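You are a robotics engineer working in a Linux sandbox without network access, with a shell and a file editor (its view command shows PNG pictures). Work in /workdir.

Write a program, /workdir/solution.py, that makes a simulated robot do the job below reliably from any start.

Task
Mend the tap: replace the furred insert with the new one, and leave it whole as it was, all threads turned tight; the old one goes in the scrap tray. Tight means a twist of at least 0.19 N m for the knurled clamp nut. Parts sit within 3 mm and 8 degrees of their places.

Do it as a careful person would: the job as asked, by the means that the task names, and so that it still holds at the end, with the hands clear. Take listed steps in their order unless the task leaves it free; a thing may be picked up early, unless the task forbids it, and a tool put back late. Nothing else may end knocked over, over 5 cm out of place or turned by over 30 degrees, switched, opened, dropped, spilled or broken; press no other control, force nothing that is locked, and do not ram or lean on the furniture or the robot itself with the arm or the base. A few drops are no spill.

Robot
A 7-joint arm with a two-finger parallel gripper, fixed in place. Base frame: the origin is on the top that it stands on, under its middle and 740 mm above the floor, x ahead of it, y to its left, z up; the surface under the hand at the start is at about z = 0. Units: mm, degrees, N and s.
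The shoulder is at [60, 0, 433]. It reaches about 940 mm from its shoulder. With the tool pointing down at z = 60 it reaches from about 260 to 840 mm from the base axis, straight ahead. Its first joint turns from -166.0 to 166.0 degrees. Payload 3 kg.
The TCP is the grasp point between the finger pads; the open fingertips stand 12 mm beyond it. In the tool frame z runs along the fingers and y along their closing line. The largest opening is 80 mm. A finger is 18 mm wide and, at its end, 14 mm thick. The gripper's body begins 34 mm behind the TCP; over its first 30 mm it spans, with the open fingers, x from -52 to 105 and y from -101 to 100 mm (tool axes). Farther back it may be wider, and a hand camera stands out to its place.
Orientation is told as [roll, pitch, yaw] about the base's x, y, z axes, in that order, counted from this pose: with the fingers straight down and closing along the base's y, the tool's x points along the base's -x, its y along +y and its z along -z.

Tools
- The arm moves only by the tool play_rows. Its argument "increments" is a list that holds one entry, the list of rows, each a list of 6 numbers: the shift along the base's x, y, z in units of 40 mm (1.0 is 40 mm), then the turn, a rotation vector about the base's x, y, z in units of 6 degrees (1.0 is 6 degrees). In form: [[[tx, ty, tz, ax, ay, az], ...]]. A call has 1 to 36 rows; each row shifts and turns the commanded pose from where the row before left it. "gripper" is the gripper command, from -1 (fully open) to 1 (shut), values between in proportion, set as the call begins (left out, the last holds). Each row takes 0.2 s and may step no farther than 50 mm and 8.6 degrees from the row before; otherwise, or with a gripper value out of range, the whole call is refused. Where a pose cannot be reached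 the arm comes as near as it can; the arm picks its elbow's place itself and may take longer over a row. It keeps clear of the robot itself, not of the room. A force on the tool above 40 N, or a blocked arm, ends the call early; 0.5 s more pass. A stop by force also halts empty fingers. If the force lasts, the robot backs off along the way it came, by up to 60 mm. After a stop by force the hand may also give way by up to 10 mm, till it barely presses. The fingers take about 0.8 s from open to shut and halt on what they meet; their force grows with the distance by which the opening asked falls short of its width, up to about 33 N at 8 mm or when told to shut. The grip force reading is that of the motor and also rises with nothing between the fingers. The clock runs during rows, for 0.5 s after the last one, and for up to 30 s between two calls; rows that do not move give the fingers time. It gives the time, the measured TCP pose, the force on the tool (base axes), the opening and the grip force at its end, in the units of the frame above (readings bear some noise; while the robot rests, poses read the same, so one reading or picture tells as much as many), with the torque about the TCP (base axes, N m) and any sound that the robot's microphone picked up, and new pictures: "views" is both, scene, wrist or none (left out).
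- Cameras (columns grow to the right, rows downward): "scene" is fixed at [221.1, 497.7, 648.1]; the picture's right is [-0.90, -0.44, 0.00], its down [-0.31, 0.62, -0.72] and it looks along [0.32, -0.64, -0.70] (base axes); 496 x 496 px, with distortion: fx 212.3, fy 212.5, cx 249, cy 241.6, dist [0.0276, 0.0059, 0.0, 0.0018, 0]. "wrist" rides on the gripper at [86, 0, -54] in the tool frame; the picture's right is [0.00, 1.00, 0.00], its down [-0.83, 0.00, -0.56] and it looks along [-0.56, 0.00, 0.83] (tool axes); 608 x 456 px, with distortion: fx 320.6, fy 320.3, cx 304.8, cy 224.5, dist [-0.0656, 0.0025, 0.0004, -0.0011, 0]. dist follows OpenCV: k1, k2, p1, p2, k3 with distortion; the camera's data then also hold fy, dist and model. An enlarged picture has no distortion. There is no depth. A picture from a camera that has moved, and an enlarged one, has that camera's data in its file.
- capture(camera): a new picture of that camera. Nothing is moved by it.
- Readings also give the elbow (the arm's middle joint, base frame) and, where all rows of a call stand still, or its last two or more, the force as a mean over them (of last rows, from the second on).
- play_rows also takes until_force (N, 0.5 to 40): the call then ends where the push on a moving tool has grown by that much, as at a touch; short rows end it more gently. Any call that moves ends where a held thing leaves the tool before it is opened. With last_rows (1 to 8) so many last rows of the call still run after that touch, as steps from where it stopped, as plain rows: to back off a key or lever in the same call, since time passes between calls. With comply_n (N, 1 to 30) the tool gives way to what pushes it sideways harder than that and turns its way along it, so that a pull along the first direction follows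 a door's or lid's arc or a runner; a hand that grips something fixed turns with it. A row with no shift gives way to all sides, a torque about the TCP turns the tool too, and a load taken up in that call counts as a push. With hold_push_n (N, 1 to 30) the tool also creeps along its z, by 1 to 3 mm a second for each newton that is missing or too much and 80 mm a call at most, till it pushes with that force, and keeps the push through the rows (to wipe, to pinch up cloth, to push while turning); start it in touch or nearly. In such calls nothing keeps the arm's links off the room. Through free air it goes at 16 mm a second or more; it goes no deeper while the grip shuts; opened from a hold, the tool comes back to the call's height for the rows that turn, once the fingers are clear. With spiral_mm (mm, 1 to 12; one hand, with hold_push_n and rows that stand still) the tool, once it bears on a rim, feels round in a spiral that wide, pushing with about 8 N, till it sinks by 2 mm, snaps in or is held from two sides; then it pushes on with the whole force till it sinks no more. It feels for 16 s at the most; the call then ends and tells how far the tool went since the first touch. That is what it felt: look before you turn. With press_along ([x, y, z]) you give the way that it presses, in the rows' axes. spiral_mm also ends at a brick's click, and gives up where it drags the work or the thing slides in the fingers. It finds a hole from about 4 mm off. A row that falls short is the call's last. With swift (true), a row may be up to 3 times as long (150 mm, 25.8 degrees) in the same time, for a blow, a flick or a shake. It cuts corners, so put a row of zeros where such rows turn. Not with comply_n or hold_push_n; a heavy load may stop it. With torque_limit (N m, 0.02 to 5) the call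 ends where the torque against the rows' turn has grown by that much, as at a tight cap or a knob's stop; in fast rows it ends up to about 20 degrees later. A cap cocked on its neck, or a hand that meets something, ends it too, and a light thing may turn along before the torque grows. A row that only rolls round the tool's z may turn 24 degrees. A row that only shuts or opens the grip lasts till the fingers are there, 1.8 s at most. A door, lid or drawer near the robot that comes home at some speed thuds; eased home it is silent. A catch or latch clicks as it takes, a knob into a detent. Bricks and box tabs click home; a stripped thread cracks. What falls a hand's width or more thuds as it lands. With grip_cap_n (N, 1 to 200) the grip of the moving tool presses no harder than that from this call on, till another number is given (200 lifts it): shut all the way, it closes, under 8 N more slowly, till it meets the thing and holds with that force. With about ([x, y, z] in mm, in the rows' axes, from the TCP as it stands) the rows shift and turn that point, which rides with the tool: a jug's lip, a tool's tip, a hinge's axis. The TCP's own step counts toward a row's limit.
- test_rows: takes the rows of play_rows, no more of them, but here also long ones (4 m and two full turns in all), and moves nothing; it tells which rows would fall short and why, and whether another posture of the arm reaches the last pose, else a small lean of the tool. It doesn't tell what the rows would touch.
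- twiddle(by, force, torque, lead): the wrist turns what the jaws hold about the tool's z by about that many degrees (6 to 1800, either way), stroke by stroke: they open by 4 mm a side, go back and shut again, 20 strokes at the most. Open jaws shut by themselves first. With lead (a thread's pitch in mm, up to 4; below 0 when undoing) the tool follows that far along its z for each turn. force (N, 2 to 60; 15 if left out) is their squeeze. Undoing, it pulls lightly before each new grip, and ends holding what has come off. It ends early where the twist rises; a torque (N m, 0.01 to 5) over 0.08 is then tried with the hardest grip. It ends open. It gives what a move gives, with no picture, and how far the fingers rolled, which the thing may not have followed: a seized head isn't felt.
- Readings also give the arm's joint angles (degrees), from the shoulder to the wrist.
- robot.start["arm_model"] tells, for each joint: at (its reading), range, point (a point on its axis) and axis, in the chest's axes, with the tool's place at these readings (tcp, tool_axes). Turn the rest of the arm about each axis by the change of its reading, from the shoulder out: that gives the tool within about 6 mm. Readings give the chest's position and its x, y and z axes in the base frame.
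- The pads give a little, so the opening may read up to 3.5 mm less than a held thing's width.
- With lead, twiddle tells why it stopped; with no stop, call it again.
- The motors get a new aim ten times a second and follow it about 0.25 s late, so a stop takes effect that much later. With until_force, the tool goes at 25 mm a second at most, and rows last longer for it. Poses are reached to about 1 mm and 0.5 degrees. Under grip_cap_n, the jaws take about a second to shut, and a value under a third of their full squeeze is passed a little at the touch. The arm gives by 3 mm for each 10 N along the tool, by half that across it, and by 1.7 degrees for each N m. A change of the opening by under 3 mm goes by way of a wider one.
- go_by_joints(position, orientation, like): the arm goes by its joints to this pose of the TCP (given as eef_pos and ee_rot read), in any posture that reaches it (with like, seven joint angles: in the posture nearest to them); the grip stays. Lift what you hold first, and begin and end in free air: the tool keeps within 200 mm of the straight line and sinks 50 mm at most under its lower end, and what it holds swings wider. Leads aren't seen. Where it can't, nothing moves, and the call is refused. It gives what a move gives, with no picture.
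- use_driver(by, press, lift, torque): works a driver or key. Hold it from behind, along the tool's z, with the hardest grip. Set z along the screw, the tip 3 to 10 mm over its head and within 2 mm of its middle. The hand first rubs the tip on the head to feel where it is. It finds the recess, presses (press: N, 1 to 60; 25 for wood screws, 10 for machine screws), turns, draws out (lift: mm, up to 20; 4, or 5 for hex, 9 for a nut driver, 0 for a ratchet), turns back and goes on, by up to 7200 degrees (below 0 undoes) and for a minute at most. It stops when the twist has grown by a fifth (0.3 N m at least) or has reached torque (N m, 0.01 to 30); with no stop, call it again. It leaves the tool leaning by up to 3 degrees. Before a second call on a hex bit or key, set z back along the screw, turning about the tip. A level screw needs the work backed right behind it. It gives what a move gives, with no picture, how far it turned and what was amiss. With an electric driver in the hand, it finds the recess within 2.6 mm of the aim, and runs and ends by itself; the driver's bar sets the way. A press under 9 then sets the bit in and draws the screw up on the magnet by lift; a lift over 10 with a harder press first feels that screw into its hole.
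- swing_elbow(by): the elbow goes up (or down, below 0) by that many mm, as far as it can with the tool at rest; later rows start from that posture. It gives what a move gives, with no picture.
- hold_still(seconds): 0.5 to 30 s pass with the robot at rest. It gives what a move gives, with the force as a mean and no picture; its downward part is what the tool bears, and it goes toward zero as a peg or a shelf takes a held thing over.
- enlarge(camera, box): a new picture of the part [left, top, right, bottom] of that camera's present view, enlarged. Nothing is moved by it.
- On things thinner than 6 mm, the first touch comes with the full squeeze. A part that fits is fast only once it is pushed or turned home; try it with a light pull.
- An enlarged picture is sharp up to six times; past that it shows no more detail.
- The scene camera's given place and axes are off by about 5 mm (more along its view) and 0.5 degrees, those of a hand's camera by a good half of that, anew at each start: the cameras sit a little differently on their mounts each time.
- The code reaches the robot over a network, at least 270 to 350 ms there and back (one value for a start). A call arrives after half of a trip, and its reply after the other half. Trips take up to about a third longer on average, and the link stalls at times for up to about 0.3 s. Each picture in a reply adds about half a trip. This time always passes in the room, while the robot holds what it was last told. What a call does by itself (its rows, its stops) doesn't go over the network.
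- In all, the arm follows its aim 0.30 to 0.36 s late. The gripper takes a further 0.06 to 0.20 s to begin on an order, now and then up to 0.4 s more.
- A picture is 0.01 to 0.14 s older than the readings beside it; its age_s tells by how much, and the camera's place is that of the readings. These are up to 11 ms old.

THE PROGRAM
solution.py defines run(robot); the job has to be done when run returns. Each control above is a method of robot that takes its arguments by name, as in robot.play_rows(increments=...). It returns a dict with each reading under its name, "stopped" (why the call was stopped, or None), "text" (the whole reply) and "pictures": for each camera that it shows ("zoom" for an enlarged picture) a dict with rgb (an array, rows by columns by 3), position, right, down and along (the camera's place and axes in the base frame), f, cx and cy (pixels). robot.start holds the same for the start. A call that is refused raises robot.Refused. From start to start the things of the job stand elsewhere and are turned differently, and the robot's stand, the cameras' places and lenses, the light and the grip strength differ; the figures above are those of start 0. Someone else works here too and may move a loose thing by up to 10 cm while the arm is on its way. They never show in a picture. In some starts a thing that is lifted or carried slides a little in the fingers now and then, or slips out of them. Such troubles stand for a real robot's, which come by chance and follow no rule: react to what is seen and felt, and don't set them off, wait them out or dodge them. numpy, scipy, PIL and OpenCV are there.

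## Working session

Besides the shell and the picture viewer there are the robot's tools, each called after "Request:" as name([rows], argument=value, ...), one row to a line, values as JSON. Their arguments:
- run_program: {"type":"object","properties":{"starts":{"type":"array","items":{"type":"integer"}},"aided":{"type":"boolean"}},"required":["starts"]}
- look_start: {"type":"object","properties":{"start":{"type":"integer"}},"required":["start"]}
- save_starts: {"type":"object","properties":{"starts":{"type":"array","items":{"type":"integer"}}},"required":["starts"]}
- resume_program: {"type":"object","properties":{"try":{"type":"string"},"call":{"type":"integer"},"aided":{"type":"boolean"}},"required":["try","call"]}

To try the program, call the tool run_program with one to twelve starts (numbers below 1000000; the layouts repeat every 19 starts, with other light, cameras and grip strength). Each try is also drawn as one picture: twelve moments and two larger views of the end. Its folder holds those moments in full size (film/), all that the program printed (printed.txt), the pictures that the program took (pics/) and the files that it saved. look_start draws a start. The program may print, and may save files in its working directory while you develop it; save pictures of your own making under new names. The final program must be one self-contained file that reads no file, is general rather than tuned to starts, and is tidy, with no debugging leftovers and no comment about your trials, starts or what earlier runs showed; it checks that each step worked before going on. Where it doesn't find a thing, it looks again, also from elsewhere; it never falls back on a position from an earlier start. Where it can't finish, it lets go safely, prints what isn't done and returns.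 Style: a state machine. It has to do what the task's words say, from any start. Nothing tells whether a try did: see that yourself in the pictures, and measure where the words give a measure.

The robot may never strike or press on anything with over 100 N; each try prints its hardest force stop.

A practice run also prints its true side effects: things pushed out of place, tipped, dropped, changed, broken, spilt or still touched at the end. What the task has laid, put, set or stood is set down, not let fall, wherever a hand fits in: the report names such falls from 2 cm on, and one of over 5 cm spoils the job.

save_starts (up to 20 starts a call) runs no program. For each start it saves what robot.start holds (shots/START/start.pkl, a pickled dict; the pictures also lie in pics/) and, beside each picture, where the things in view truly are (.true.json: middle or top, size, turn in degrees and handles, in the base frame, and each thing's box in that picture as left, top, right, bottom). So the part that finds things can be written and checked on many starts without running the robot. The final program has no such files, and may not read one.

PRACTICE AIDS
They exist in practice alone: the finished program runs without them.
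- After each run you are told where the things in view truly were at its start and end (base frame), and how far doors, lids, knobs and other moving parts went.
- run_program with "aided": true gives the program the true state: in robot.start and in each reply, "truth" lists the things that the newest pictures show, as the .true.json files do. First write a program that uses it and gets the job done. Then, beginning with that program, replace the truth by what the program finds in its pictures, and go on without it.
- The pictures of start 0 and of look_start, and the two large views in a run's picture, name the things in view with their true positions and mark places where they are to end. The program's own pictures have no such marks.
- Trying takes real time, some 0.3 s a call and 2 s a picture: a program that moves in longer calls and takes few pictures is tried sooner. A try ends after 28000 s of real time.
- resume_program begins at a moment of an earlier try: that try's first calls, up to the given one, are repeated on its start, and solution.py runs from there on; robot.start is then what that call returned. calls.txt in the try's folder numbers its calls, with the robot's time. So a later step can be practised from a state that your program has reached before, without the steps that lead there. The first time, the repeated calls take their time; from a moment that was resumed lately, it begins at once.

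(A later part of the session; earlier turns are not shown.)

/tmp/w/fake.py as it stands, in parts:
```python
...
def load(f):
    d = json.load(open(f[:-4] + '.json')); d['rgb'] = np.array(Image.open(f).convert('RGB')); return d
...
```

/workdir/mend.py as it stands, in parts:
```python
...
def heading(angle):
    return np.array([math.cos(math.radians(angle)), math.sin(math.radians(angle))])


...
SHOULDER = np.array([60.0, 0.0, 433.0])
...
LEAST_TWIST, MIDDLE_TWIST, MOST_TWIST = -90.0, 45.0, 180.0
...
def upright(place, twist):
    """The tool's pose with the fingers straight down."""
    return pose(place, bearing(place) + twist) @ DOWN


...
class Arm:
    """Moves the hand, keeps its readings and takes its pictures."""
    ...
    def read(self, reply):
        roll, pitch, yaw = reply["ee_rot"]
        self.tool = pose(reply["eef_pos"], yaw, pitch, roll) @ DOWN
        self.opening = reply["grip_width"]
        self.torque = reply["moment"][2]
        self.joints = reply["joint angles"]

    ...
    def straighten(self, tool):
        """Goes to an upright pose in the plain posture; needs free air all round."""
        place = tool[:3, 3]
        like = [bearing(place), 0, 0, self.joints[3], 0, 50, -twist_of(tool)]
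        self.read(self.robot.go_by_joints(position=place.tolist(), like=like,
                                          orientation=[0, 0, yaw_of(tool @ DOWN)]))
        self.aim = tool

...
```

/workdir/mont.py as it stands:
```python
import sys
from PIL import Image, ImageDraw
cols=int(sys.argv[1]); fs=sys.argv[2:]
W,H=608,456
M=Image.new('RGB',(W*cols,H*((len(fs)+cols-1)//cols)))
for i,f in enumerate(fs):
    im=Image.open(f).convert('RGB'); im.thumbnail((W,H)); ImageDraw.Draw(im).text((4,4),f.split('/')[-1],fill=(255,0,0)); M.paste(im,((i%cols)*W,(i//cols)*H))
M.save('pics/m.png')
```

View /workdir/runs/047_start100/film.png

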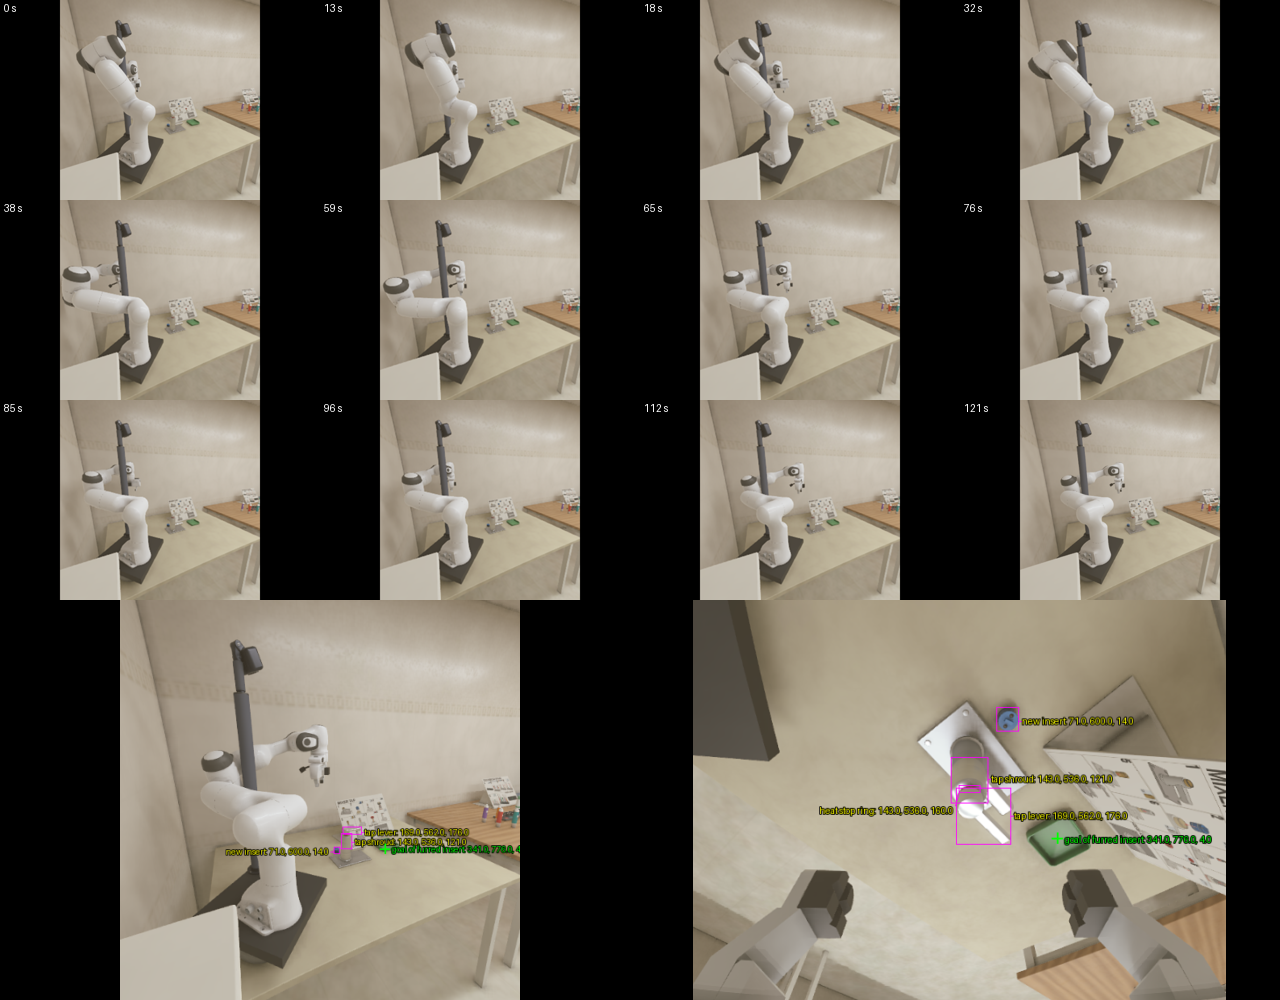

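```bash
cd /workdir && ls shots | tr '\n' ' '; python3 - <<'E'
import pickle,glob,numpy as np
for d in sorted(glob.glob('shots/*'),key=lambda s:int(s.split('/')[1]) if s.split('/')[1].isdigit() else -1):
    try: s=pickle.load(open(d+'/start.pkl','rb'))
    except Exception as e: continue
    print(d, s['eef_pos'], s['ee_rot'], np.round(s['joint angles']), np.round(s['pictures']['scene']['position']))
E
grep -l "robot's body" runs/*/log.txt | tr '\n' ' '; for r in runs/047_*; do head -2 $r/log.txt | tail -1 | cut -c1-170; done
```

```text
0 1 10 11 12 13 14 15 16 17 18 2 3 4 5 6 7 8 9 shots/0 [250.4, 353.9, 378.8] [0.0, 0.0, 0.0] [ 60. -22.   2. 150.   1.  52.  61.] [221. 498. 648.]
shots/1 [394.1, -283.0, 442.8] [0.0, 0.0, 0.0] [ -0. -24. -37. 137. -16.  64. -27.] [401. 647. 649.]
shots/2 [442.0, 53.5, 446.0] [0.0, 0.0, 0.0] [  7. -29.   1. 146.   0.  64.   8.] [400. 647. 808.]
shots/3 [502.1, 202.8, 400.5] [0.0, 0.0, 0.0] [ 22.  -8.   3. 133.   0.  55.  24.] [221. 648. 648.]
shots/4 [309.0, -383.7, 452.4] [0.0, 0.0, 0.0] [-57. -16.  -0. 133.  -0.  63. -57.] [ 52. 647. 650.]
shots/5 [-118.9, 526.5, 365.6] [0.0, 0.0, 0.0] [126.   6. -17. 122.   2.  53. 107.] [ 400. -497.  648.]
shots/6 [178.0, -511.4, 406.2] [0.0, 0.0, 0.0] [-75.  -2.  -2. 125.  -0.  57. -77.] [220. 497. 649.]
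shots/7 [398.1, 140.7, 434.9] [0.0, 0.0, 0.0] [ 20. -33.   3. 150.   2.  63.  21.] [400. 498. 807.]
shots/8 [82.7, 390.0, 407.0] [0.0, 0.0, 0.0] [ 74. -27.  12. 149.   7.  58.  81.] [ 398. -497.  809.]
shots/9 [484.7, 224.4, 440.6] [0.0, 0.0, 0.0] [ 25. -12.   3. 130.   1.  61.  27.] [ 401. -647.  651.]
shots/10 [266.1, 348.7, 452.4] [0.0, 0.0, 0.0] [ 58. -26.   2. 142.   1.  64.  59.] [ 52. 648. 648.]
shots/11 [441.1, 219.5, 459.3] [0.0, 0.0, 0.0] [ 28. -20.   2. 136.   1.  64.  29.] [ 220. -497.  650.]
shots/12 [135.8, -374.5, 361.6] [0.0, 0.0, 0.0] [-78. -24.  -0. 154.  -0.  49. -78.] [400. 497. 649.]
shots/13 [331.1, 249.4, 370.2] [0.0, 0.0, 0.0] [ 40. -27.   3. 156.   2.  52.  41.] [ 220. -647.  648.]
shots/14 [477.6, 180.1, 452.9] [0.0, 0.0, 0.0] [ 21. -17.   2. 134.   1.  63.  23.] [ 401. -497.  649.]
shots/15 [504.9, -184.5, 443.2] [0.0, 0.0, 0.0] [ 15. -14. -35. 130.  -9.  62. -15.] [ 50. 647. 649.]
shots/16 [-225.0, -360.9, 377.1] [0.0, 0.0, 0.0] [-125.  -11.   -3.  140.   -1.   51. -128.] [ 398. -499.  648.]
shots/17 [186.7, -470.4, 442.4] [0.0, 0.0, 0.0] [-75. -11.  -0. 129.   0.  62. -75.] [400. 647. 650.]
shots/18 [459.3, 190.9, 433.9] [0.0, 0.0, 0.0] [ 24. -18.   2. 138.   1.  60.  25.] [221. 647. 649.]
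runs/019_start26/log.txt runs/021_start47/log.txt runs/024_start45/log.txt runs/024_start49/log.txt runs/030_start34/log.txt runs/030_start56/log.txt runs/037_start0/log.txt runs/037_start7/log.txt runs/041_start5/log.txt runs/045_start9/log.txt runs/046_start18/log.txt runs/047_start100/log.txt runs/047_start102/log.txt 1  n3  t 1.5 p [-205.2, 355.4, 450.1] e [0.2 0.1 0.1] r [0.0, 0.0, 0.0] F [0.2, -0.3, 0.6] Mz 0.02 w 80.1 f 0.1 j 68 -32 52 135 27 69 105  
1  n3  t 1.4 p [499.5, -134.6, 449.6] e [ 0.3 -0.4 -0.4] r [0.0, 0.0, 0.1] F [-0.1, -0.3, 0.8] Mz 0.03 w 80.0 f 0.0 j 0 -17 -16 133 -5 63 -13  
1  n3  t 1.4 p [342.6, 311.3, 450.5] e [0.1 0.1 0.5] r [0.0, 0.0, 0.0] F [-0.1, 1.0, -0.1] Mz 0.02 w 80.0 f 0.1 j -18 -45 56 137 37 76 17  
1  n4  t 1.6 p [461.9, -259.8, 450.1] e [-0.7 -0.1  0.1] r [0.0, 0.0, 0.0] F [0.7, 0.1, 0.8] Mz 0.01 w 79.9 f 0.1 j 20 -20 -49 129 -16 65 -20  
1  n3  t 1.4 p [-258.2, -466.2, 449.4] e [ 1.  -0.2 -0.6] r [0.0, 0.0, 0.0] F [0.4, 0.1, 1.2] Mz 0.04 w 80.1 f 0.0 j -123 2 -2 113 0 65 -124  
1  n4  t 1.7 p [446.5, -188.5, 450.9] e [-1.   0.   0.9] r [0.0, 0.0, 0.0] F [0.5, -0.1, 0.5] Mz 0.01 w 79.7 f 0.1 j 10 -26 -33 138 -15 65 -14  
1  n3  t 1.5 p [360.4, -254.9, 449.7] e [-0.1  0.1 -0.3] r [0.0, 0.0, 0.0] F [0.5, -0.5, 0.0] Mz -0.02 w 79.8 f 0.0 j -30 -28 -10 144 -5 64 -36  
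1  n4  t 1.6 p [509.7, 163.7, 450.2] e [-1.4 -0.7  0.2] r [0.0, 0.0, 0.0] F [0.5, -0.3, 0.3] Mz -0.02 w 80.0 f 0.1 j 17 -13 3 130 1 63 20  
1  n4  t 1.6 p [255.7, -346.4, 448.6] e [-1.6 -0.1 -1.4] r [0.0, 0.0, 0.1] F [0.4, -0.4, 0.8] Mz 0.01 w 80.0 f 0.0 j -60 -27 -1 143 -0 64 -60  
1  n4  t 1.7 p [458.1, 152.0, 449.5] e [-0.2  0.1 -0.5] r [0.0, 0.0, 0.0] F [-0.2, 0.4, -0.1] Mz 0.01 w 80.2 f 0.0 j 18 -22 3 139 1 63 20  
1  n3  t 1.4 p [335.3, 292.1, 450.3] e [0.2 0.  0.3] r [0.0, 0.0, 0.0] F [0.2, -0.1, -0.2] Mz -0.01 w 80.3 f 0.1 j 44 -27 2 143 1 64 46  
1  n3  t 1.4 p [67.4, -374.3, 450.2] e [-0.1 -0.2  0.2] r [0.0, 0.0, 0.1] F [0.5, -0.4, 0.3] Mz 0.01 w 80.2 f 0.0 j -88 -32 -1 147 -0 65 -89  
```

```bash
cd /workdir && for f in $(grep -l "robot's body" runs/*/log.txt | grep -v start100); do echo $f; grep "robot's body" $f | head -2 | cut -c1-330; done; ls runs/047_start100/film runs/047_start100 | head -60; python3 mont.py 3 runs/047_start100/film/*00* runs/047_start100/00[0-3]*.png runs/047_start100/010*.png
```

```text
runs/019_start26/log.txt
178 carry t 272.8 p [261.5, 187.1, 259.1] r [-0.1, 0.2, -28.7] F [-0.5, -0.2, -0.2] M [0.03, 0.01, 0.0] w 33.5 j7 34.4  ["out of reach, approached as far as the arm can: row 10 (row 10: the arm would meet the robot's body; short by 28.0 mm and 8.0 degrees)"]
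183 off t 280.9 p [261.0, 186.8, 254.1] r [0.0, 0.2, -28.7] F [-1.0, -0.2, 0.4] M [0.01, 0.04, -0.01] w 57.3 j7 33.1  ["out of reach, approached as far as the arm can: row 3 (row 3: the arm would meet the robot's body; short by 7.0 mm and 0.0 degrees)"]
runs/021_start47/log.txt
49  n24 {'until_f': 4} t 109.3 p [199.3, 295.5, 52.2] e [-0.1  0.7 48. ] r [-0.4, 0.3, 59.5] F [-0.3, -0.5, 1.0] Mz -0.03 w 31.7 j7 72.4  ["out of reach, approached as far as the arm can: row 8 (row 8: the arm would meet the robot's body; short by 4.0 mm and 0.0 degrees)"]
52  n24 {'until_f': 4} t 116.0 p [198.1, 294.3, 54.4] e [-1.3 -0.5 50.2] r [-0.4, 0.3, 59.5] F [0.7, 0.5, 0.4] Mz -0.02 w 31.7 j7 72.3  ["out of reach, approached as far as the arm can: row 8 (row 8: the arm would meet the robot's body; short by 4.0 mm and 0.0 degrees)"]
runs/024_start45/log.txt
163    test would fall short: row 1, 2, 3, 4, 5, 6 (row 1: the arm would meet the robot's body; short by 75.0 mm and 0.0 degrees; another posture of the arm reaches the last pose)
164    test would fall short: row 1, 2, 3, 4, 5 (row 1: the arm would meet the robot's body; short by 75.0 mm and 0.0 degrees; another posture of the arm reaches the last pose)
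runs/024_start49/log.txt
257    test would fall short: row 6 (row 6: the arm would meet the robot's body; short by 54.0 mm and 0.0 degrees; no clear posture reaches the last pose from here; it does with the 
259    test would fall short: row 6 (row 6: the arm would meet the robot's body; short by 27.0 mm and 0.0 degrees; no clear posture reaches the last pose from here; it does with the 
runs/030_start34/log.txt
160    test would fall short: row 6 (row 6: the arm would meet the robot's body; short by 163.0 mm and 0.0 degrees; another posture of the arm reaches the last pose)
161    test would fall short: row 6 (row 6: the arm would meet the robot's body; short by 163.0 mm and 0.0 degrees; another posture of the arm reaches the last pose)
runs/030_start56/log.txt
168    test would fall short: row 6 (row 6: the arm would meet the robot's body; short by 162.0 mm and 0.0 degrees; another posture of the arm reaches the last pose)
169    test would fall short: row 6 (row 6: the arm would meet the robot's body; short by 162.0 mm and 0.0 degrees; another posture of the arm reaches the last pose)
runs/037_start0/log.txt
112  n7 {'gripper': -1.0} t 245.3 p [212.6, 246.0, 143.4] e [ -7.4 -11.5 -47.6] r [-0.1, 0.0, 30.2] F [0.6, 0.2, 0.3] Mz 0.04 w 79.7 f 0.1 j -15 19 53 165 -77 15 83  ["out of reach, approached as far as the arm can: row 5 (row 5: the arm would meet the robot's body; short by 23.0 mm and 0.0 degrees)"]
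runs/037_start7/log.txt
146  n31  t 324.1 p [164.4, 314.1, 55.5] e [31.4  0.1  1. ] r [0.0, -0.2, 0.0] F [-1.3, -0.5, 0.2] Mz -0.01 w 0.0 f 27.7 j -52 -42 145 148 100 23 -1  ["out of reach, approached as far as the arm can: row 26 (row 26: the arm would meet the robot's body; short by 4.0 mm and 0.0 degrees)"]
runs/041_start5/log.txt
68  n6  t 154.6 p [66.5, 295.1, 53.3] e [ 0.3 -1.1  9.3] r [0.0, 0.0, -132.5] F [0.1, -0.1, -0.8] Mz -0.01 w 62.9 f 0.1 j 78 35 17 162 32 -18 -166  ["out of reach, approached as far as the arm can: row 5 (row 5: the arm would meet the robot's body; short by 4.0 mm and 0.0 degrees)"]
92  n6  t 215.8 p [65.3, 295.6, 51.0] e [-1.  -0.3  7. ] r [0.1, 0.0, -132.4] F [0.1, -0.4, -0.2] Mz 0.01 w 63.0 f 0.1 j 66 40 31 157 57 -23 -192  ["out of reach, approached as far as the arm can: row 4 (row 4: the arm would meet the robot's body; short by 3.0 mm and 0.0 degrees)"]
runs/045_start9/log.txt
202    test would fall short: row 6 (row 6: the arm would meet the robot's body; short by 25.0 mm and 0.0 degrees; no clear posture reaches the last pose from here; it does with the 
203    test would fall short: row 6 (row 6: the arm would meet the robot's body; short by 24.0 mm and 0.0 degrees; no clear posture reaches the last pose from here; it does with the 
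runs/046_start18/log.txt
404    test would fall short: row 6 (row 6: the arm would meet the robot's body; short by 163.0 mm and 0.0 degrees; another posture of the arm reaches the last pose)
runs/047_start102/log.txt
149    test would fall short: row 6 (row 6: the arm would meet the robot's body; short by 24.0 mm and 0.0 degrees; no clear posture reaches the last pose from here; it does with the 
150    test would fall short: row 6 (row 6: the arm would meet the robot's body; short by 37.0 mm and 0.0 degrees; no clear posture reaches the last pose from here; it does with the 
runs/047_start100:
000_survey_lever.json
000_survey_lever.png
001_survey_lever.json
001_survey_lever.png
002_survey_lever.json
002_survey_lever.png
003_survey_lever.json
003_survey_lever.png
004_survey_lever.json
004_survey_lever.png
005_survey_lever.json
005_survey_lever.png
006_survey_lever.json
006_survey_lever.png
007_survey_lever.json
007_survey_lever.png
008_survey_lever.json
008_survey_lever.png
009_survey_lever.json
009_survey_lever.png
010_survey_lever.json
010_survey_lever.png
011_survey_lever.json
011_survey_lever.png
012_survey_lever.json
012_survey_lever.png
013_survey_lever.json
013_survey_lever.png
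014_survey_lever.json
014_survey_lever.png
calls.txt
film
film.png
log.txt
pics
printed.txt
solution.py

runs/047_start100/film:
00_0s.png
01_13s.png
02_18s.png
03_32s.png
04_38s.png
05_59s.png
06_65s.png
07_76s.png
08_85s.png
09_96s.png
10_112s.png
11_121s.png
```

Request:
save_starts(starts=[100,24,43,62,81,119,138,157,176,195,214,233,252,271,290,309,328,347,366,385])

```text
shots/100: start.pkl, pics/000_scene.true.json, pics/000_wrist.true.json
shots/24: start.pkl, pics/000_scene.true.json, pics/000_wrist.true.json
shots/43: start.pkl, pics/000_scene.true.json, pics/000_wrist.true.json
shots/62: start.pkl, pics/000_scene.true.json, pics/000_wrist.true.json
shots/81: start.pkl, pics/000_scene.true.json, pics/000_wrist.true.json
shots/119: start.pkl, pics/000_scene.true.json, pics/000_wrist.true.json
shots/138: start.pkl, pics/000_scene.true.json, pics/000_wrist.true.json
shots/157: start.pkl, pics/000_scene.true.json, pics/000_wrist.true.json
shots/176: start.pkl, pics/000_scene.true.json, pics/000_wrist.true.json
shots/195: start.pkl, pics/000_scene.true.json, pics/000_wrist.true.json
shots/214: start.pkl, pics/000_scene.true.json, pics/000_wrist.true.json
shots/233: start.pkl, pics/000_scene.true.json, pics/000_wrist.true.json
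shots/252: start.pkl, pics/000_scene.true.json, pics/000_wrist.true.json
shots/271: start.pkl, pics/000_scene.true.json, pics/000_wrist.true.json
shots/290: start.pkl, pics/000_scene.true.json, pics/000_wrist.true.json
shots/309: start.pkl, pics/000_scene.true.json, pics/000_wrist.true.json
shots/328: start.pkl, pics/000_scene.true.json, pics/000_wrist.true.json
shots/347: start.pkl, pics/000_scene.true.json, pics/000_wrist.true.json
shots/366: start.pkl, pics/000_scene.true.json, pics/000_wrist.true.json
shots/385: start.pkl, pics/000_scene.true.json, pics/000_wrist.true.json
```

```bash
cd /workdir && cat > sp.py <<'E'
import pickle,glob,json,numpy as np,math
for d in sorted(glob.glob('shots/*'),key=lambda s:int(s.split('/')[1])):
    s=pickle.load(open(d+'/start.pkl','rb'))
    tap=None
    for c in ('scene','wrist'):
        t=json.load(open(d+'/pics/000_%s.true.json'%c))
        t=t if isinstance(t,list) else t.get('things',t)
        for x in t:
            if x['name']=='tap shroud': tap=x['centre']
    p=s['eef_pos']; b=math.degrees(math.atan2(p[1],p[0]-60))
    tb=math.degrees(math.atan2(tap[1],tap[0]-60)) if tap else float('nan')
    print(d[6:], int(d[6:])%19, np.round(p), 'b%.0f'%b, np.round(s['joint angles']), 'cam',np.round(s['pictures']['scene']['position']), 'tap',tap and np.round(tap[:2]),'b%.0f'%tb)
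E
python3 sp.py; python3 mont.py 3 runs/047_start100/film/{00,01,04,06,10}*.png runs/047_start100/00[0-3]*.png
```

```text
0 0 [250. 354. 379.] b62 [ 60. -22.   2. 150.   1.  52.  61.] cam [221. 498. 648.] tap [426. 253.] b35
1 1 [ 394. -283.  443.] b-40 [ -0. -24. -37. 137. -16.  64. -27.] cam [401. 647. 649.] tap [ 383. -494.] b-57
2 2 [442.  54. 446.] b8 [  7. -29.   1. 146.   0.  64.   8.] cam [400. 647. 808.] tap [570. -78.] b-9
3 3 [502. 203. 400.] b25 [ 22.  -8.   3. 133.   0.  55.  24.] cam [221. 648. 648.] tap [355. 324.] b48
4 4 [ 309. -384.  452.] b-57 [-57. -16.  -0. 133.  -0.  63. -57.] cam [ 52. 647. 650.] tap [ 419. -458.] b-52
5 5 [-119.  526.  366.] b109 [126.   6. -17. 122.   2.  53. 107.] cam [ 400. -497.  648.] tap [143. 536.] b81
6 6 [ 178. -511.  406.] b-77 [-75.  -2.  -2. 125.  -0.  57. -77.] cam [220. 497. 649.] tap [ 454. -423.] b-47
7 7 [398. 141. 435.] b23 [ 20. -33.   3. 150.   2.  63.  21.] cam [400. 498. 807.] tap [423. 383.] b47
8 8 [ 83. 390. 407.] b87 [ 74. -27.  12. 149.   7.  58.  81.] cam [ 398. -497.  809.] tap [278. 620.] b71
9 9 [485. 224. 441.] b28 [ 25. -12.   3. 130.   1.  61.  27.] cam [ 401. -647.  651.] tap [284. 395.] b60
10 10 [266. 349. 452.] b59 [ 58. -26.   2. 142.   1.  64.  59.] cam [ 52. 648. 648.] tap [635. 171.] b17
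11 11 [441. 220. 459.] b30 [ 28. -20.   2. 136.   1.  64.  29.] cam [ 220. -497.  650.] tap [143. 465.] b80
12 12 [ 136. -374.  362.] b-79 [-78. -24.  -0. 154.  -0.  49. -78.] cam [400. 497. 649.] tap [ 419. -458.] b-52
13 13 [331. 249. 370.] b43 [ 40. -27.   3. 156.   2.  52.  41.] cam [ 220. -647.  648.] tap [178. 620.] b79
14 14 [478. 180. 453.] b23 [ 21. -17.   2. 134.   1.  63.  23.] cam [ 401. -497.  649.] tap [480. 178.] b23
15 15 [ 505. -184.  443.] b-23 [ 15. -14. -35. 130.  -9.  62. -15.] cam [ 50. 647. 649.] tap [570. -78.] b-9
16 16 [-225. -361.  377.] b-128 [-125.  -11.   -3.  140.   -1.   51. -128.] cam [ 398. -499.  648.] tap [  72. -620.] b-89
17 17 [ 187. -470.  442.] b-75 [-75. -11.  -0. 129.   0.  62. -75.] cam [400. 647. 650.] tap [ 454. -423.] b-47
18 18 [459. 191. 434.] b26 [ 24. -18.   2. 138.   1.  60.  25.] cam [221. 647. 649.] tap [570. -78.] b-9
24 5 [196. 343. 461.] b68 [ 66. -33.   2. 146.   1.  67.  67.] cam [ 400. -647.  649.] tap [143. 536.] b81
43 5 [227. 324. 372.] b63 [ 62. -28.   1. 156.   0.  52.  62.] cam [ 401. -646.  810.] tap [143. 536.] b81
62 5 [428. 292. 382.] b38 [ 35. -10.   3. 138.   1.  52.  38.] cam [ 401. -497.  648.] tap [143. 536.] b81
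81 5 [280. 425. 374.] b63 [ 59.  -8.   3. 136.   1.  51.  62.] cam [ 50. 500. 807.] tap [143. 536.] b81
100 5 [-205.  355.  452.] b127 [ 68. -32.  52. 134.  27.  69. 105.] cam [ 399. -497.  650.] tap [143. 536.] b81
119 5 [-204.  357.  458.] b126 [ 68. -32.  51. 134.  27.  70. 105.] cam [ 399. -497.  649.] tap [143. 536.] b81
138 5 [ 50. 476. 397.] b91 [ 61. -11.  29. 135.   7.  55.  86.] cam [ 399. -647.  649.] tap [143. 536.] b81
157 5 [356. 292. 407.] b45 [ 43. -21.   1. 145.   0.  56.  44.] cam [ 398. -647.  810.] tap [143. 536.] b81
176 5 [223. 343. 441.] b65 [ 63. -30.   2. 147.   1.  63.  64.] cam [ 400. -646.  651.] tap [143. 536.] b81
195 5 [275. 308. 417.] b55 [ 53. -30.   2. 150.   1.  59.  54.] cam [ 400. -647.  810.] tap [143. 536.] b81
214 5 [232. 359. 415.] b64 [ 63. -25.   1. 147.   1.  58.  64.] cam [ 401. -497.  649.] tap [143. 536.] b81
233 5 [195. 360. 436.] b69 [ 68. -29.   2. 147.   1.  62.  69.] cam [ 399. -647.  810.] tap [143. 536.] b81
252 5 [-95. 476. 398.] b108 [ 46. -12.  60. 130.  12.  56.  99.] cam [ 399. -647.  810.] tap [143. 536.] b81
271 5 [400. 274. 442.] b39 [ 45. -20.  -6. 138.  -2.  62.  41.] cam [ 399. -647.  650.] tap [143. 536.] b81
290 5 [401. 273. 462.] b39 [ 40. -21.  -1. 136.  -0.  65.  39.] cam [ 51. 499. 807.] tap [143. 536.] b81
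309 5 [155. 482. 358.] b79 [ 76.  -4.   3. 135.   0.  49.  79.] cam [ 400. -647.  809.] tap [143. 536.] b81
328 5 [ 98. 524. 438.] b86 [ 79.  -4.   7. 122.   1.  62.  85.] cam [ 399. -647.  649.] tap [143. 536.] b81
347 5 [186. 361. 458.] b71 [ 69. -30.   2. 145.   1.  66.  70.] cam [ 401. -496.  650.] tap [143. 536.] b81
366 5 [-216.  396.  376.] b125 [  35.   58.  103.  131.  -58.   78. -194.] cam [ 398. -497.  650.] tap [143. 536.] b81
385 5 [205. 406. 466.] b70 [ 68. -22.   2. 136.   1.  66.  70.] cam [ 398. -497.  650.] tap [143. 536.] b81
```

View /workdir/pics/m.png

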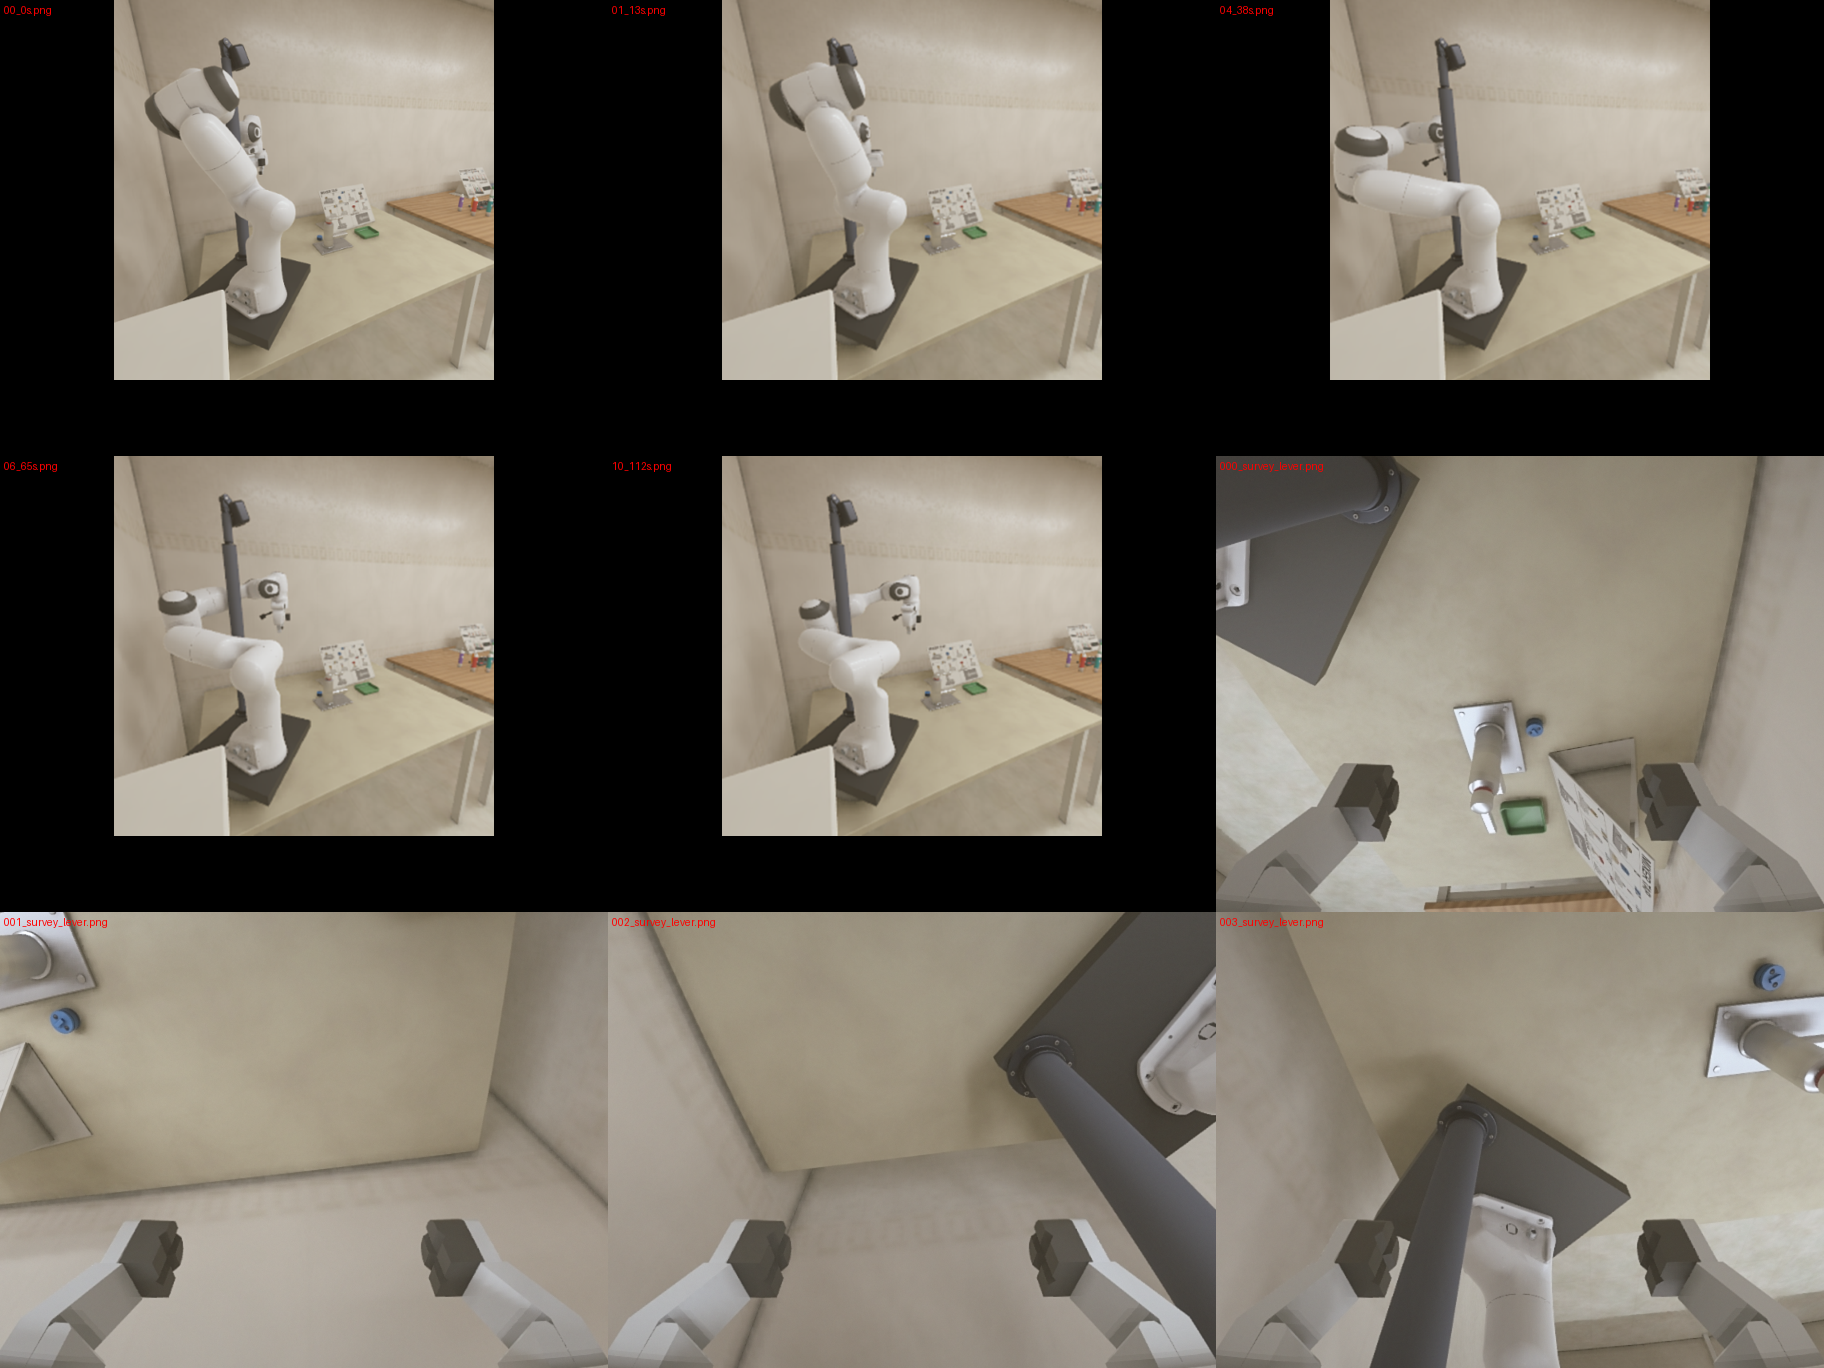

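```bash
cd /workdir && cat > fk.py <<'E'
import pickle,json,numpy as np
from scipy.spatial.transform import Rotation as R
np.set_printoptions(precision=0,suppress=True,linewidth=200)
def model(n):
    s=pickle.load(open(f'shots/{n}/start.pkl','rb')); return s
E
python3 - <<'E'
exec(open('/workdir/fk.py').read())
s=model(100); print(s['arm_model']); print([k for k in s]); 
for n in (100,119,366,5,252,138,8):
    s=model(n); m=s['arm_model']
    js=m['joints'] if 'joints' in m else m
    print(n,s['elbow'],[np.round(np.array(j['point'])+s['chest position']).tolist() for j in js][2:], s['eef_pos'])
def ray(f,u,v):
    j=json.load(open(f)); d=np.array(j['along'])+np.array(j['right'])*(u-j['cx'])/j['f']+np.array(j['down'])*(v-j['cy'])/j['f']; return np.array(j['position']),d
for f,u,v in (('002',1041-608,1067-912),('003',1467-1216,1124-912)):
    p,d=ray(f'runs/047_start100/{f}_survey_lever.json',u,v)
    for z in (90,100,110): print(f,z,p+d*(z-p[2])/d[2])
E
```

```text
{'at': [67.92, -32.26, 51.93, 134.38, 26.72, 69.13, 104.94], 'range': [[-164.0, 164.0], [-99.0, 99.0], [-164.0, 164.0], [6.0, 174.0], [-164.0, 164.0], [-33.0, 179.0], [-209.0, 119.0]], 'point': [[60.0, 0.0, 0.0], [60.0, 0.0, 0.0], [-3.4, -156.3, 267.3], [-47.4, -92.0, 294.4], [-182.6, 270.4, 226.5], [-182.6, 270.4, 226.5], [-205.3, 355.4, 119.5]], 'axis': [[0.0, 0.0, 1.0], [-0.9267, 0.3758, 0.0], [-0.2006, -0.4946, 0.8456], [-0.8216, -0.3852, -0.4202], [-0.2411, 0.9028, -0.3563], [-0.9661, -0.258, -0.0001], [0.0001, 0.0, -1.0]], 'slides': [False, False, False, False, False, False, False], 'tcp': [-205.3, 355.4, 19.5], 'tool_axes': [[-1.0, -0.0001, -0.0001], [-0.0001, 1.0, 0.0], [0.0001, 0.0, -1.0]]}
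['stopped', 'text', 'time', 'eef_pos', 'ee_rot', 'contact_force', 'moment', 'grip_width', 'finger_force', 'joint angles', 'elbow', 'chest position', 'chest axes', 'pictures', 'arm_model']Traceback (most recent call last):
  File "<stdin>", line 6, in <module>
TypeError: string indices must be integers, not 'str'
```

```bash
cd /workdir && python3 - <<'E'
exec(open('/workdir/fk.py').read())
for n in (100,119,366,5,252,138,8):
    s=model(n); m=s['arm_model']
    print(n,s['elbow'],(np.array(m['point'])+s['chest position']).round()[2:].tolist(), s['eef_pos'])
def ray(f,u,v):
    j=json.load(open(f)); d=np.array(j['along'])+np.array(j['right'])*(u-j['cx'])/j['f']+np.array(j['down'])*(v-j['cy'])/j['f']; return np.array(j['position']),d
for f,u,v in (('002',1041-608,1067-912),('003',1467-1216,1124-912)):
    p,d=ray(f'runs/047_start100/{f}_survey_lever.json',u,v)
    for z in (90,100,110): print(f,z,p+d*(z-p[2])/d[2])
E
python3 mont.py 4 shots/{100,366,5,252,8,13,16,11,0,9,14,12}/pics/000_scene.png
```

```text
100 [-48.8, -91.2, 726.8] [[-3.0, -156.0, 700.0], [-47.0, -92.0, 727.0], [-183.0, 270.0, 659.0], [-183.0, 270.0, 659.0], [-205.0, 355.0, 552.0]] [-205.4, 355.3, 452.5]
119 [-46.3, -92.0, 726.0] [[-4.0, -157.0, 700.0], [-47.0, -93.0, 727.0], [-181.0, 272.0, 665.0], [-181.0, 272.0, 665.0], [-203.0, 357.0, 558.0]] [-203.7, 356.6, 458.2]
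366 [225.5, 213.8, 612.2] [[280.0, 153.0, 600.0], [226.0, 213.0, 616.0], [-130.0, 374.0, 583.0], [-130.0, 374.0, 583.0], [-216.0, 395.0, 476.0]] [-215.8, 395.6, 375.6]
5 [14.9, 103.8, 740.8] [[41.0, 26.0, 748.0], [15.0, 104.0, 740.0], [-93.0, 443.0, 573.0], [-93.0, 443.0, 573.0], [-119.0, 527.0, 466.0]] [-118.9, 526.5, 365.6]
252 [-8.6, 32.6, 749.2] [[15.0, -47.0, 742.0], [-9.0, 31.0, 751.0], [-82.0, 388.0, 605.0], [-82.0, 388.0, 605.0], [-95.0, 476.0, 498.0]] [-95.4, 476.0, 397.7]
138 [30.1, 27.1, 759.6] [[30.0, -55.0, 743.0], [29.0, 27.0, 757.0], [44.0, 388.0, 604.0], [44.0, 388.0, 604.0], [50.0, 476.0, 497.0]] [50.1, 476.3, 397.3]
8 [21.0, -62.2, 753.0] [[20.0, -136.0, 715.0], [23.0, -62.0, 751.0], [70.0, 303.0, 614.0], [70.0, 303.0, 614.0], [83.0, 390.0, 507.0]] [82.7, 390.0, 407.0]
002 90 [-165.  167.   90.]
002 100 [-164.  172.  100.]
002 110 [-164.  178.  110.]
003 90 [-167.  169.   90.]
003 100 [-169.  175.  100.]
003 110 [-171.  181.  110.]
```

View /workdir/pics/m.png

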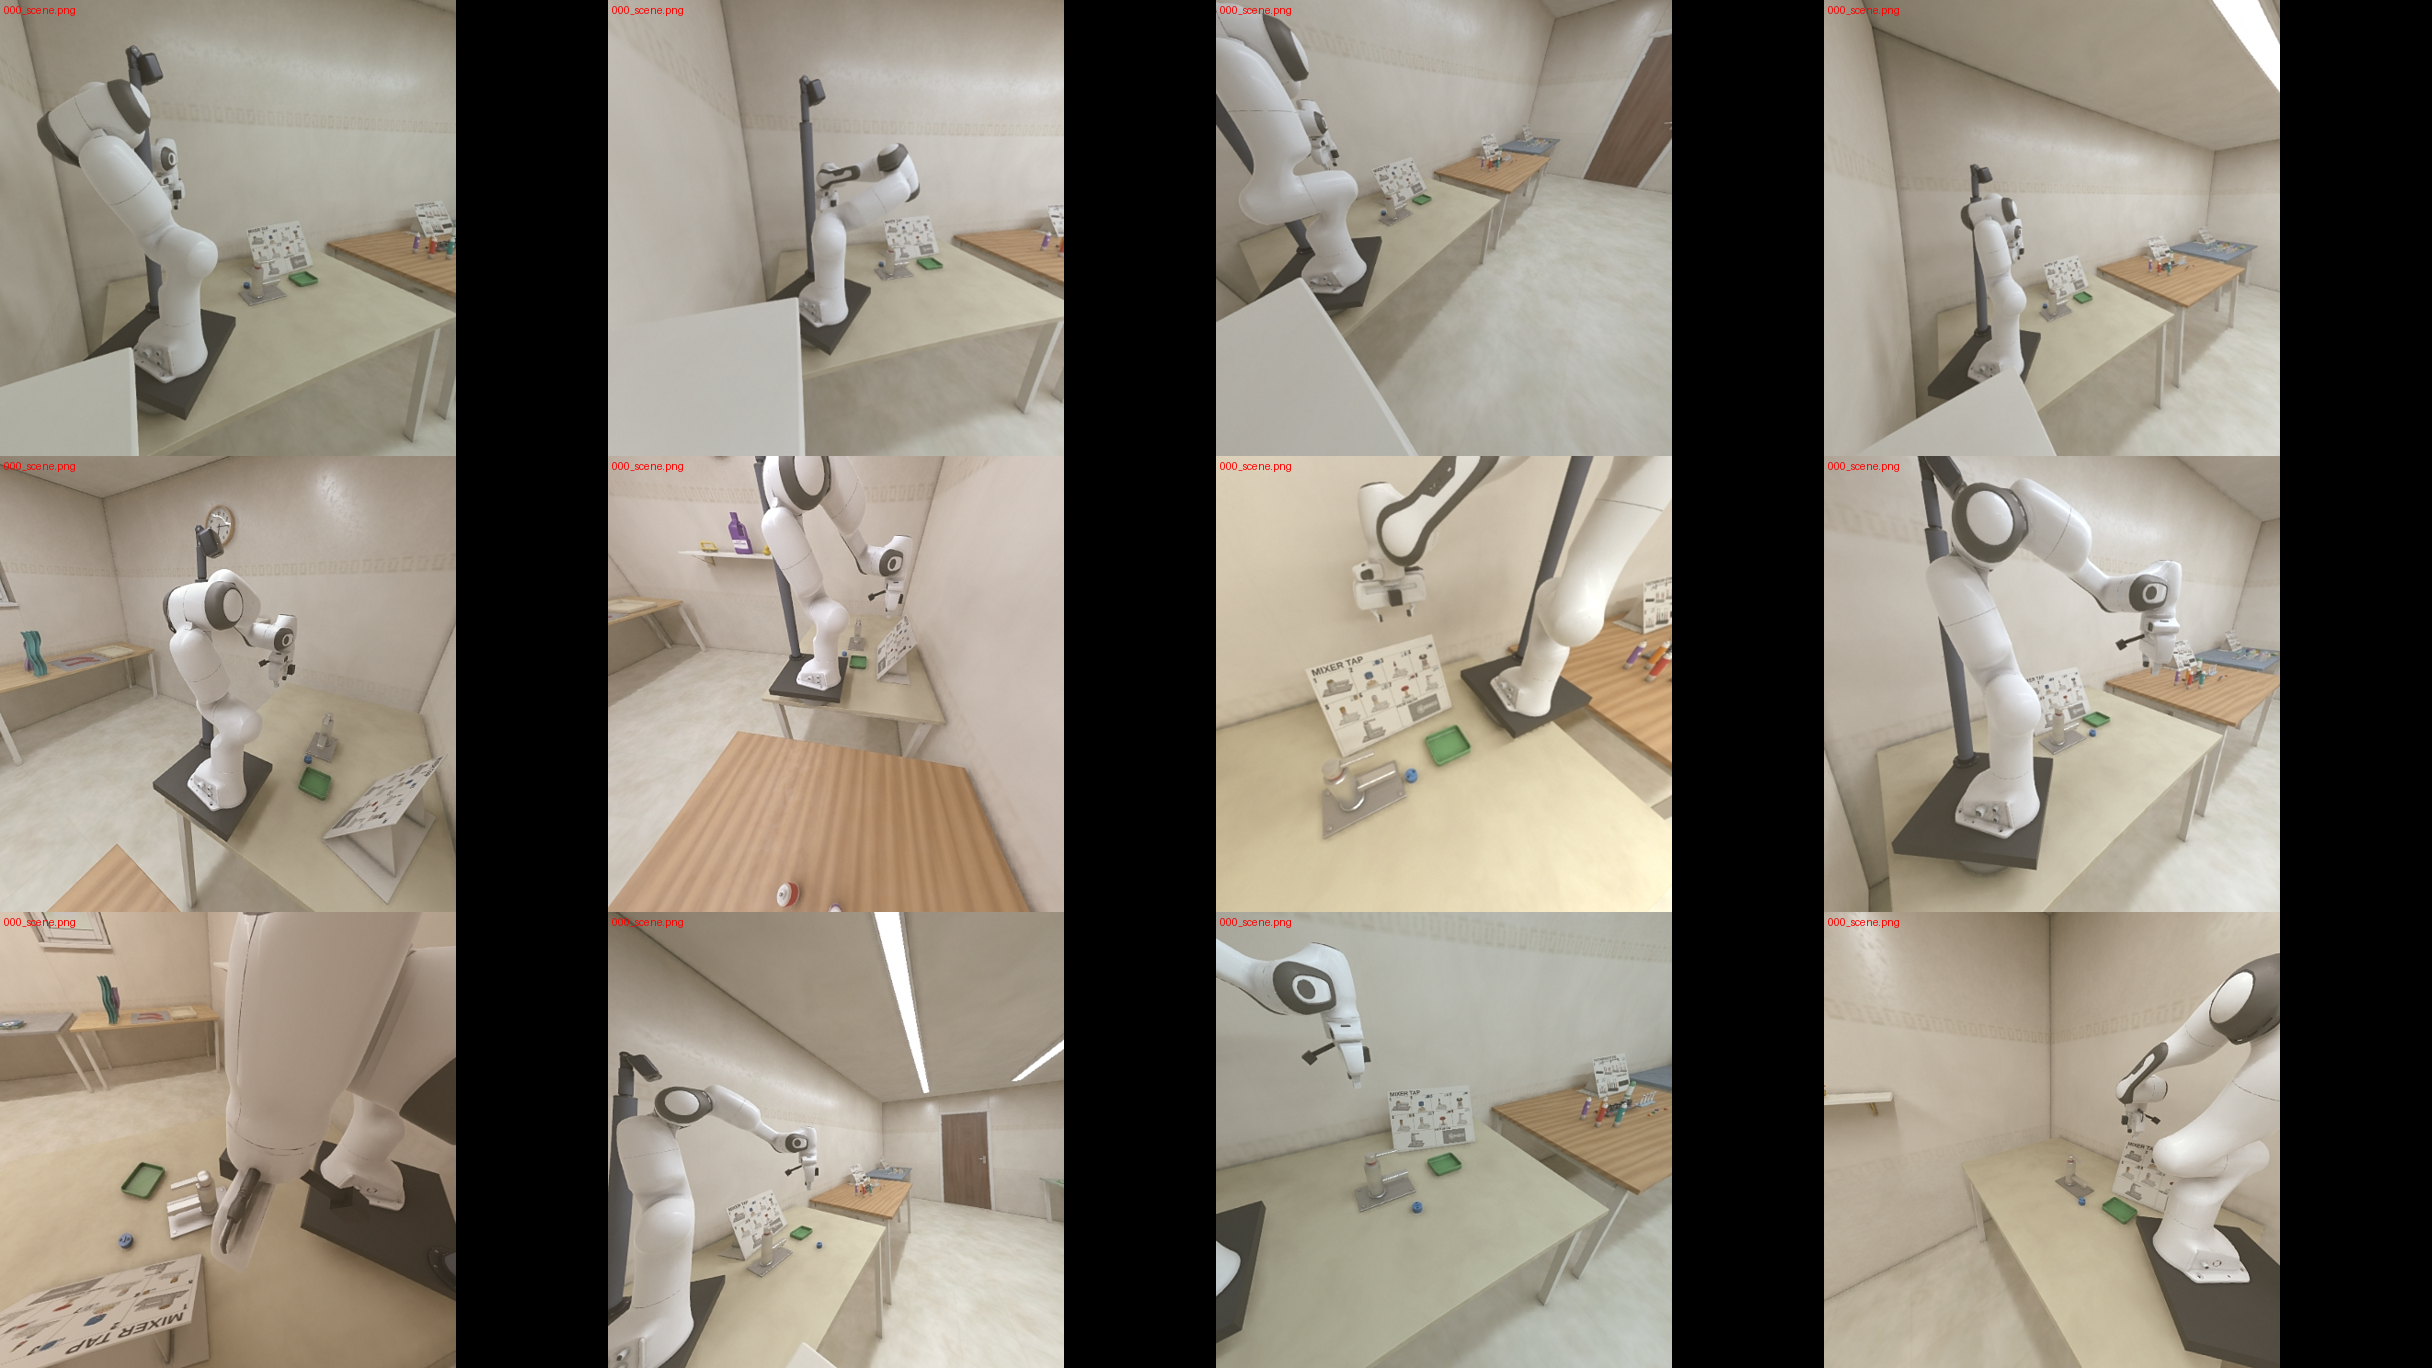

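```bash
cd /workdir && cp -r src src_v6 && cat mend.py > solution.py && cat >> solution.py <<'E'

def run(robot):
    arm = Arm(robot)
    print('start', np.round(arm.joints), np.round(arm.tool[:3,3]))
    def go(place, twist=MIDDLE_TWIST):
        try:
            arm.straighten(upright(place, twist)); print('ok', place, np.round(arm.joints), np.round(arm.tool[:3,3])); return True
        except robot.Refused as e:
            print('refused', place, str(e)[:200]); return False
    front = (*(SHOULDER[:2] + 450 * heading(90)).round(), 450)
    if go(front): return
    for r, b, z in ((120, 150, 650), (120, 127, 700), (200, 160, 650), (120,150,650), (100,150,750)):
        if go((*(SHOULDER[:2] + r * heading(b)).round(), z)):
            if go(front): return
E
```

```text
(no output)
```

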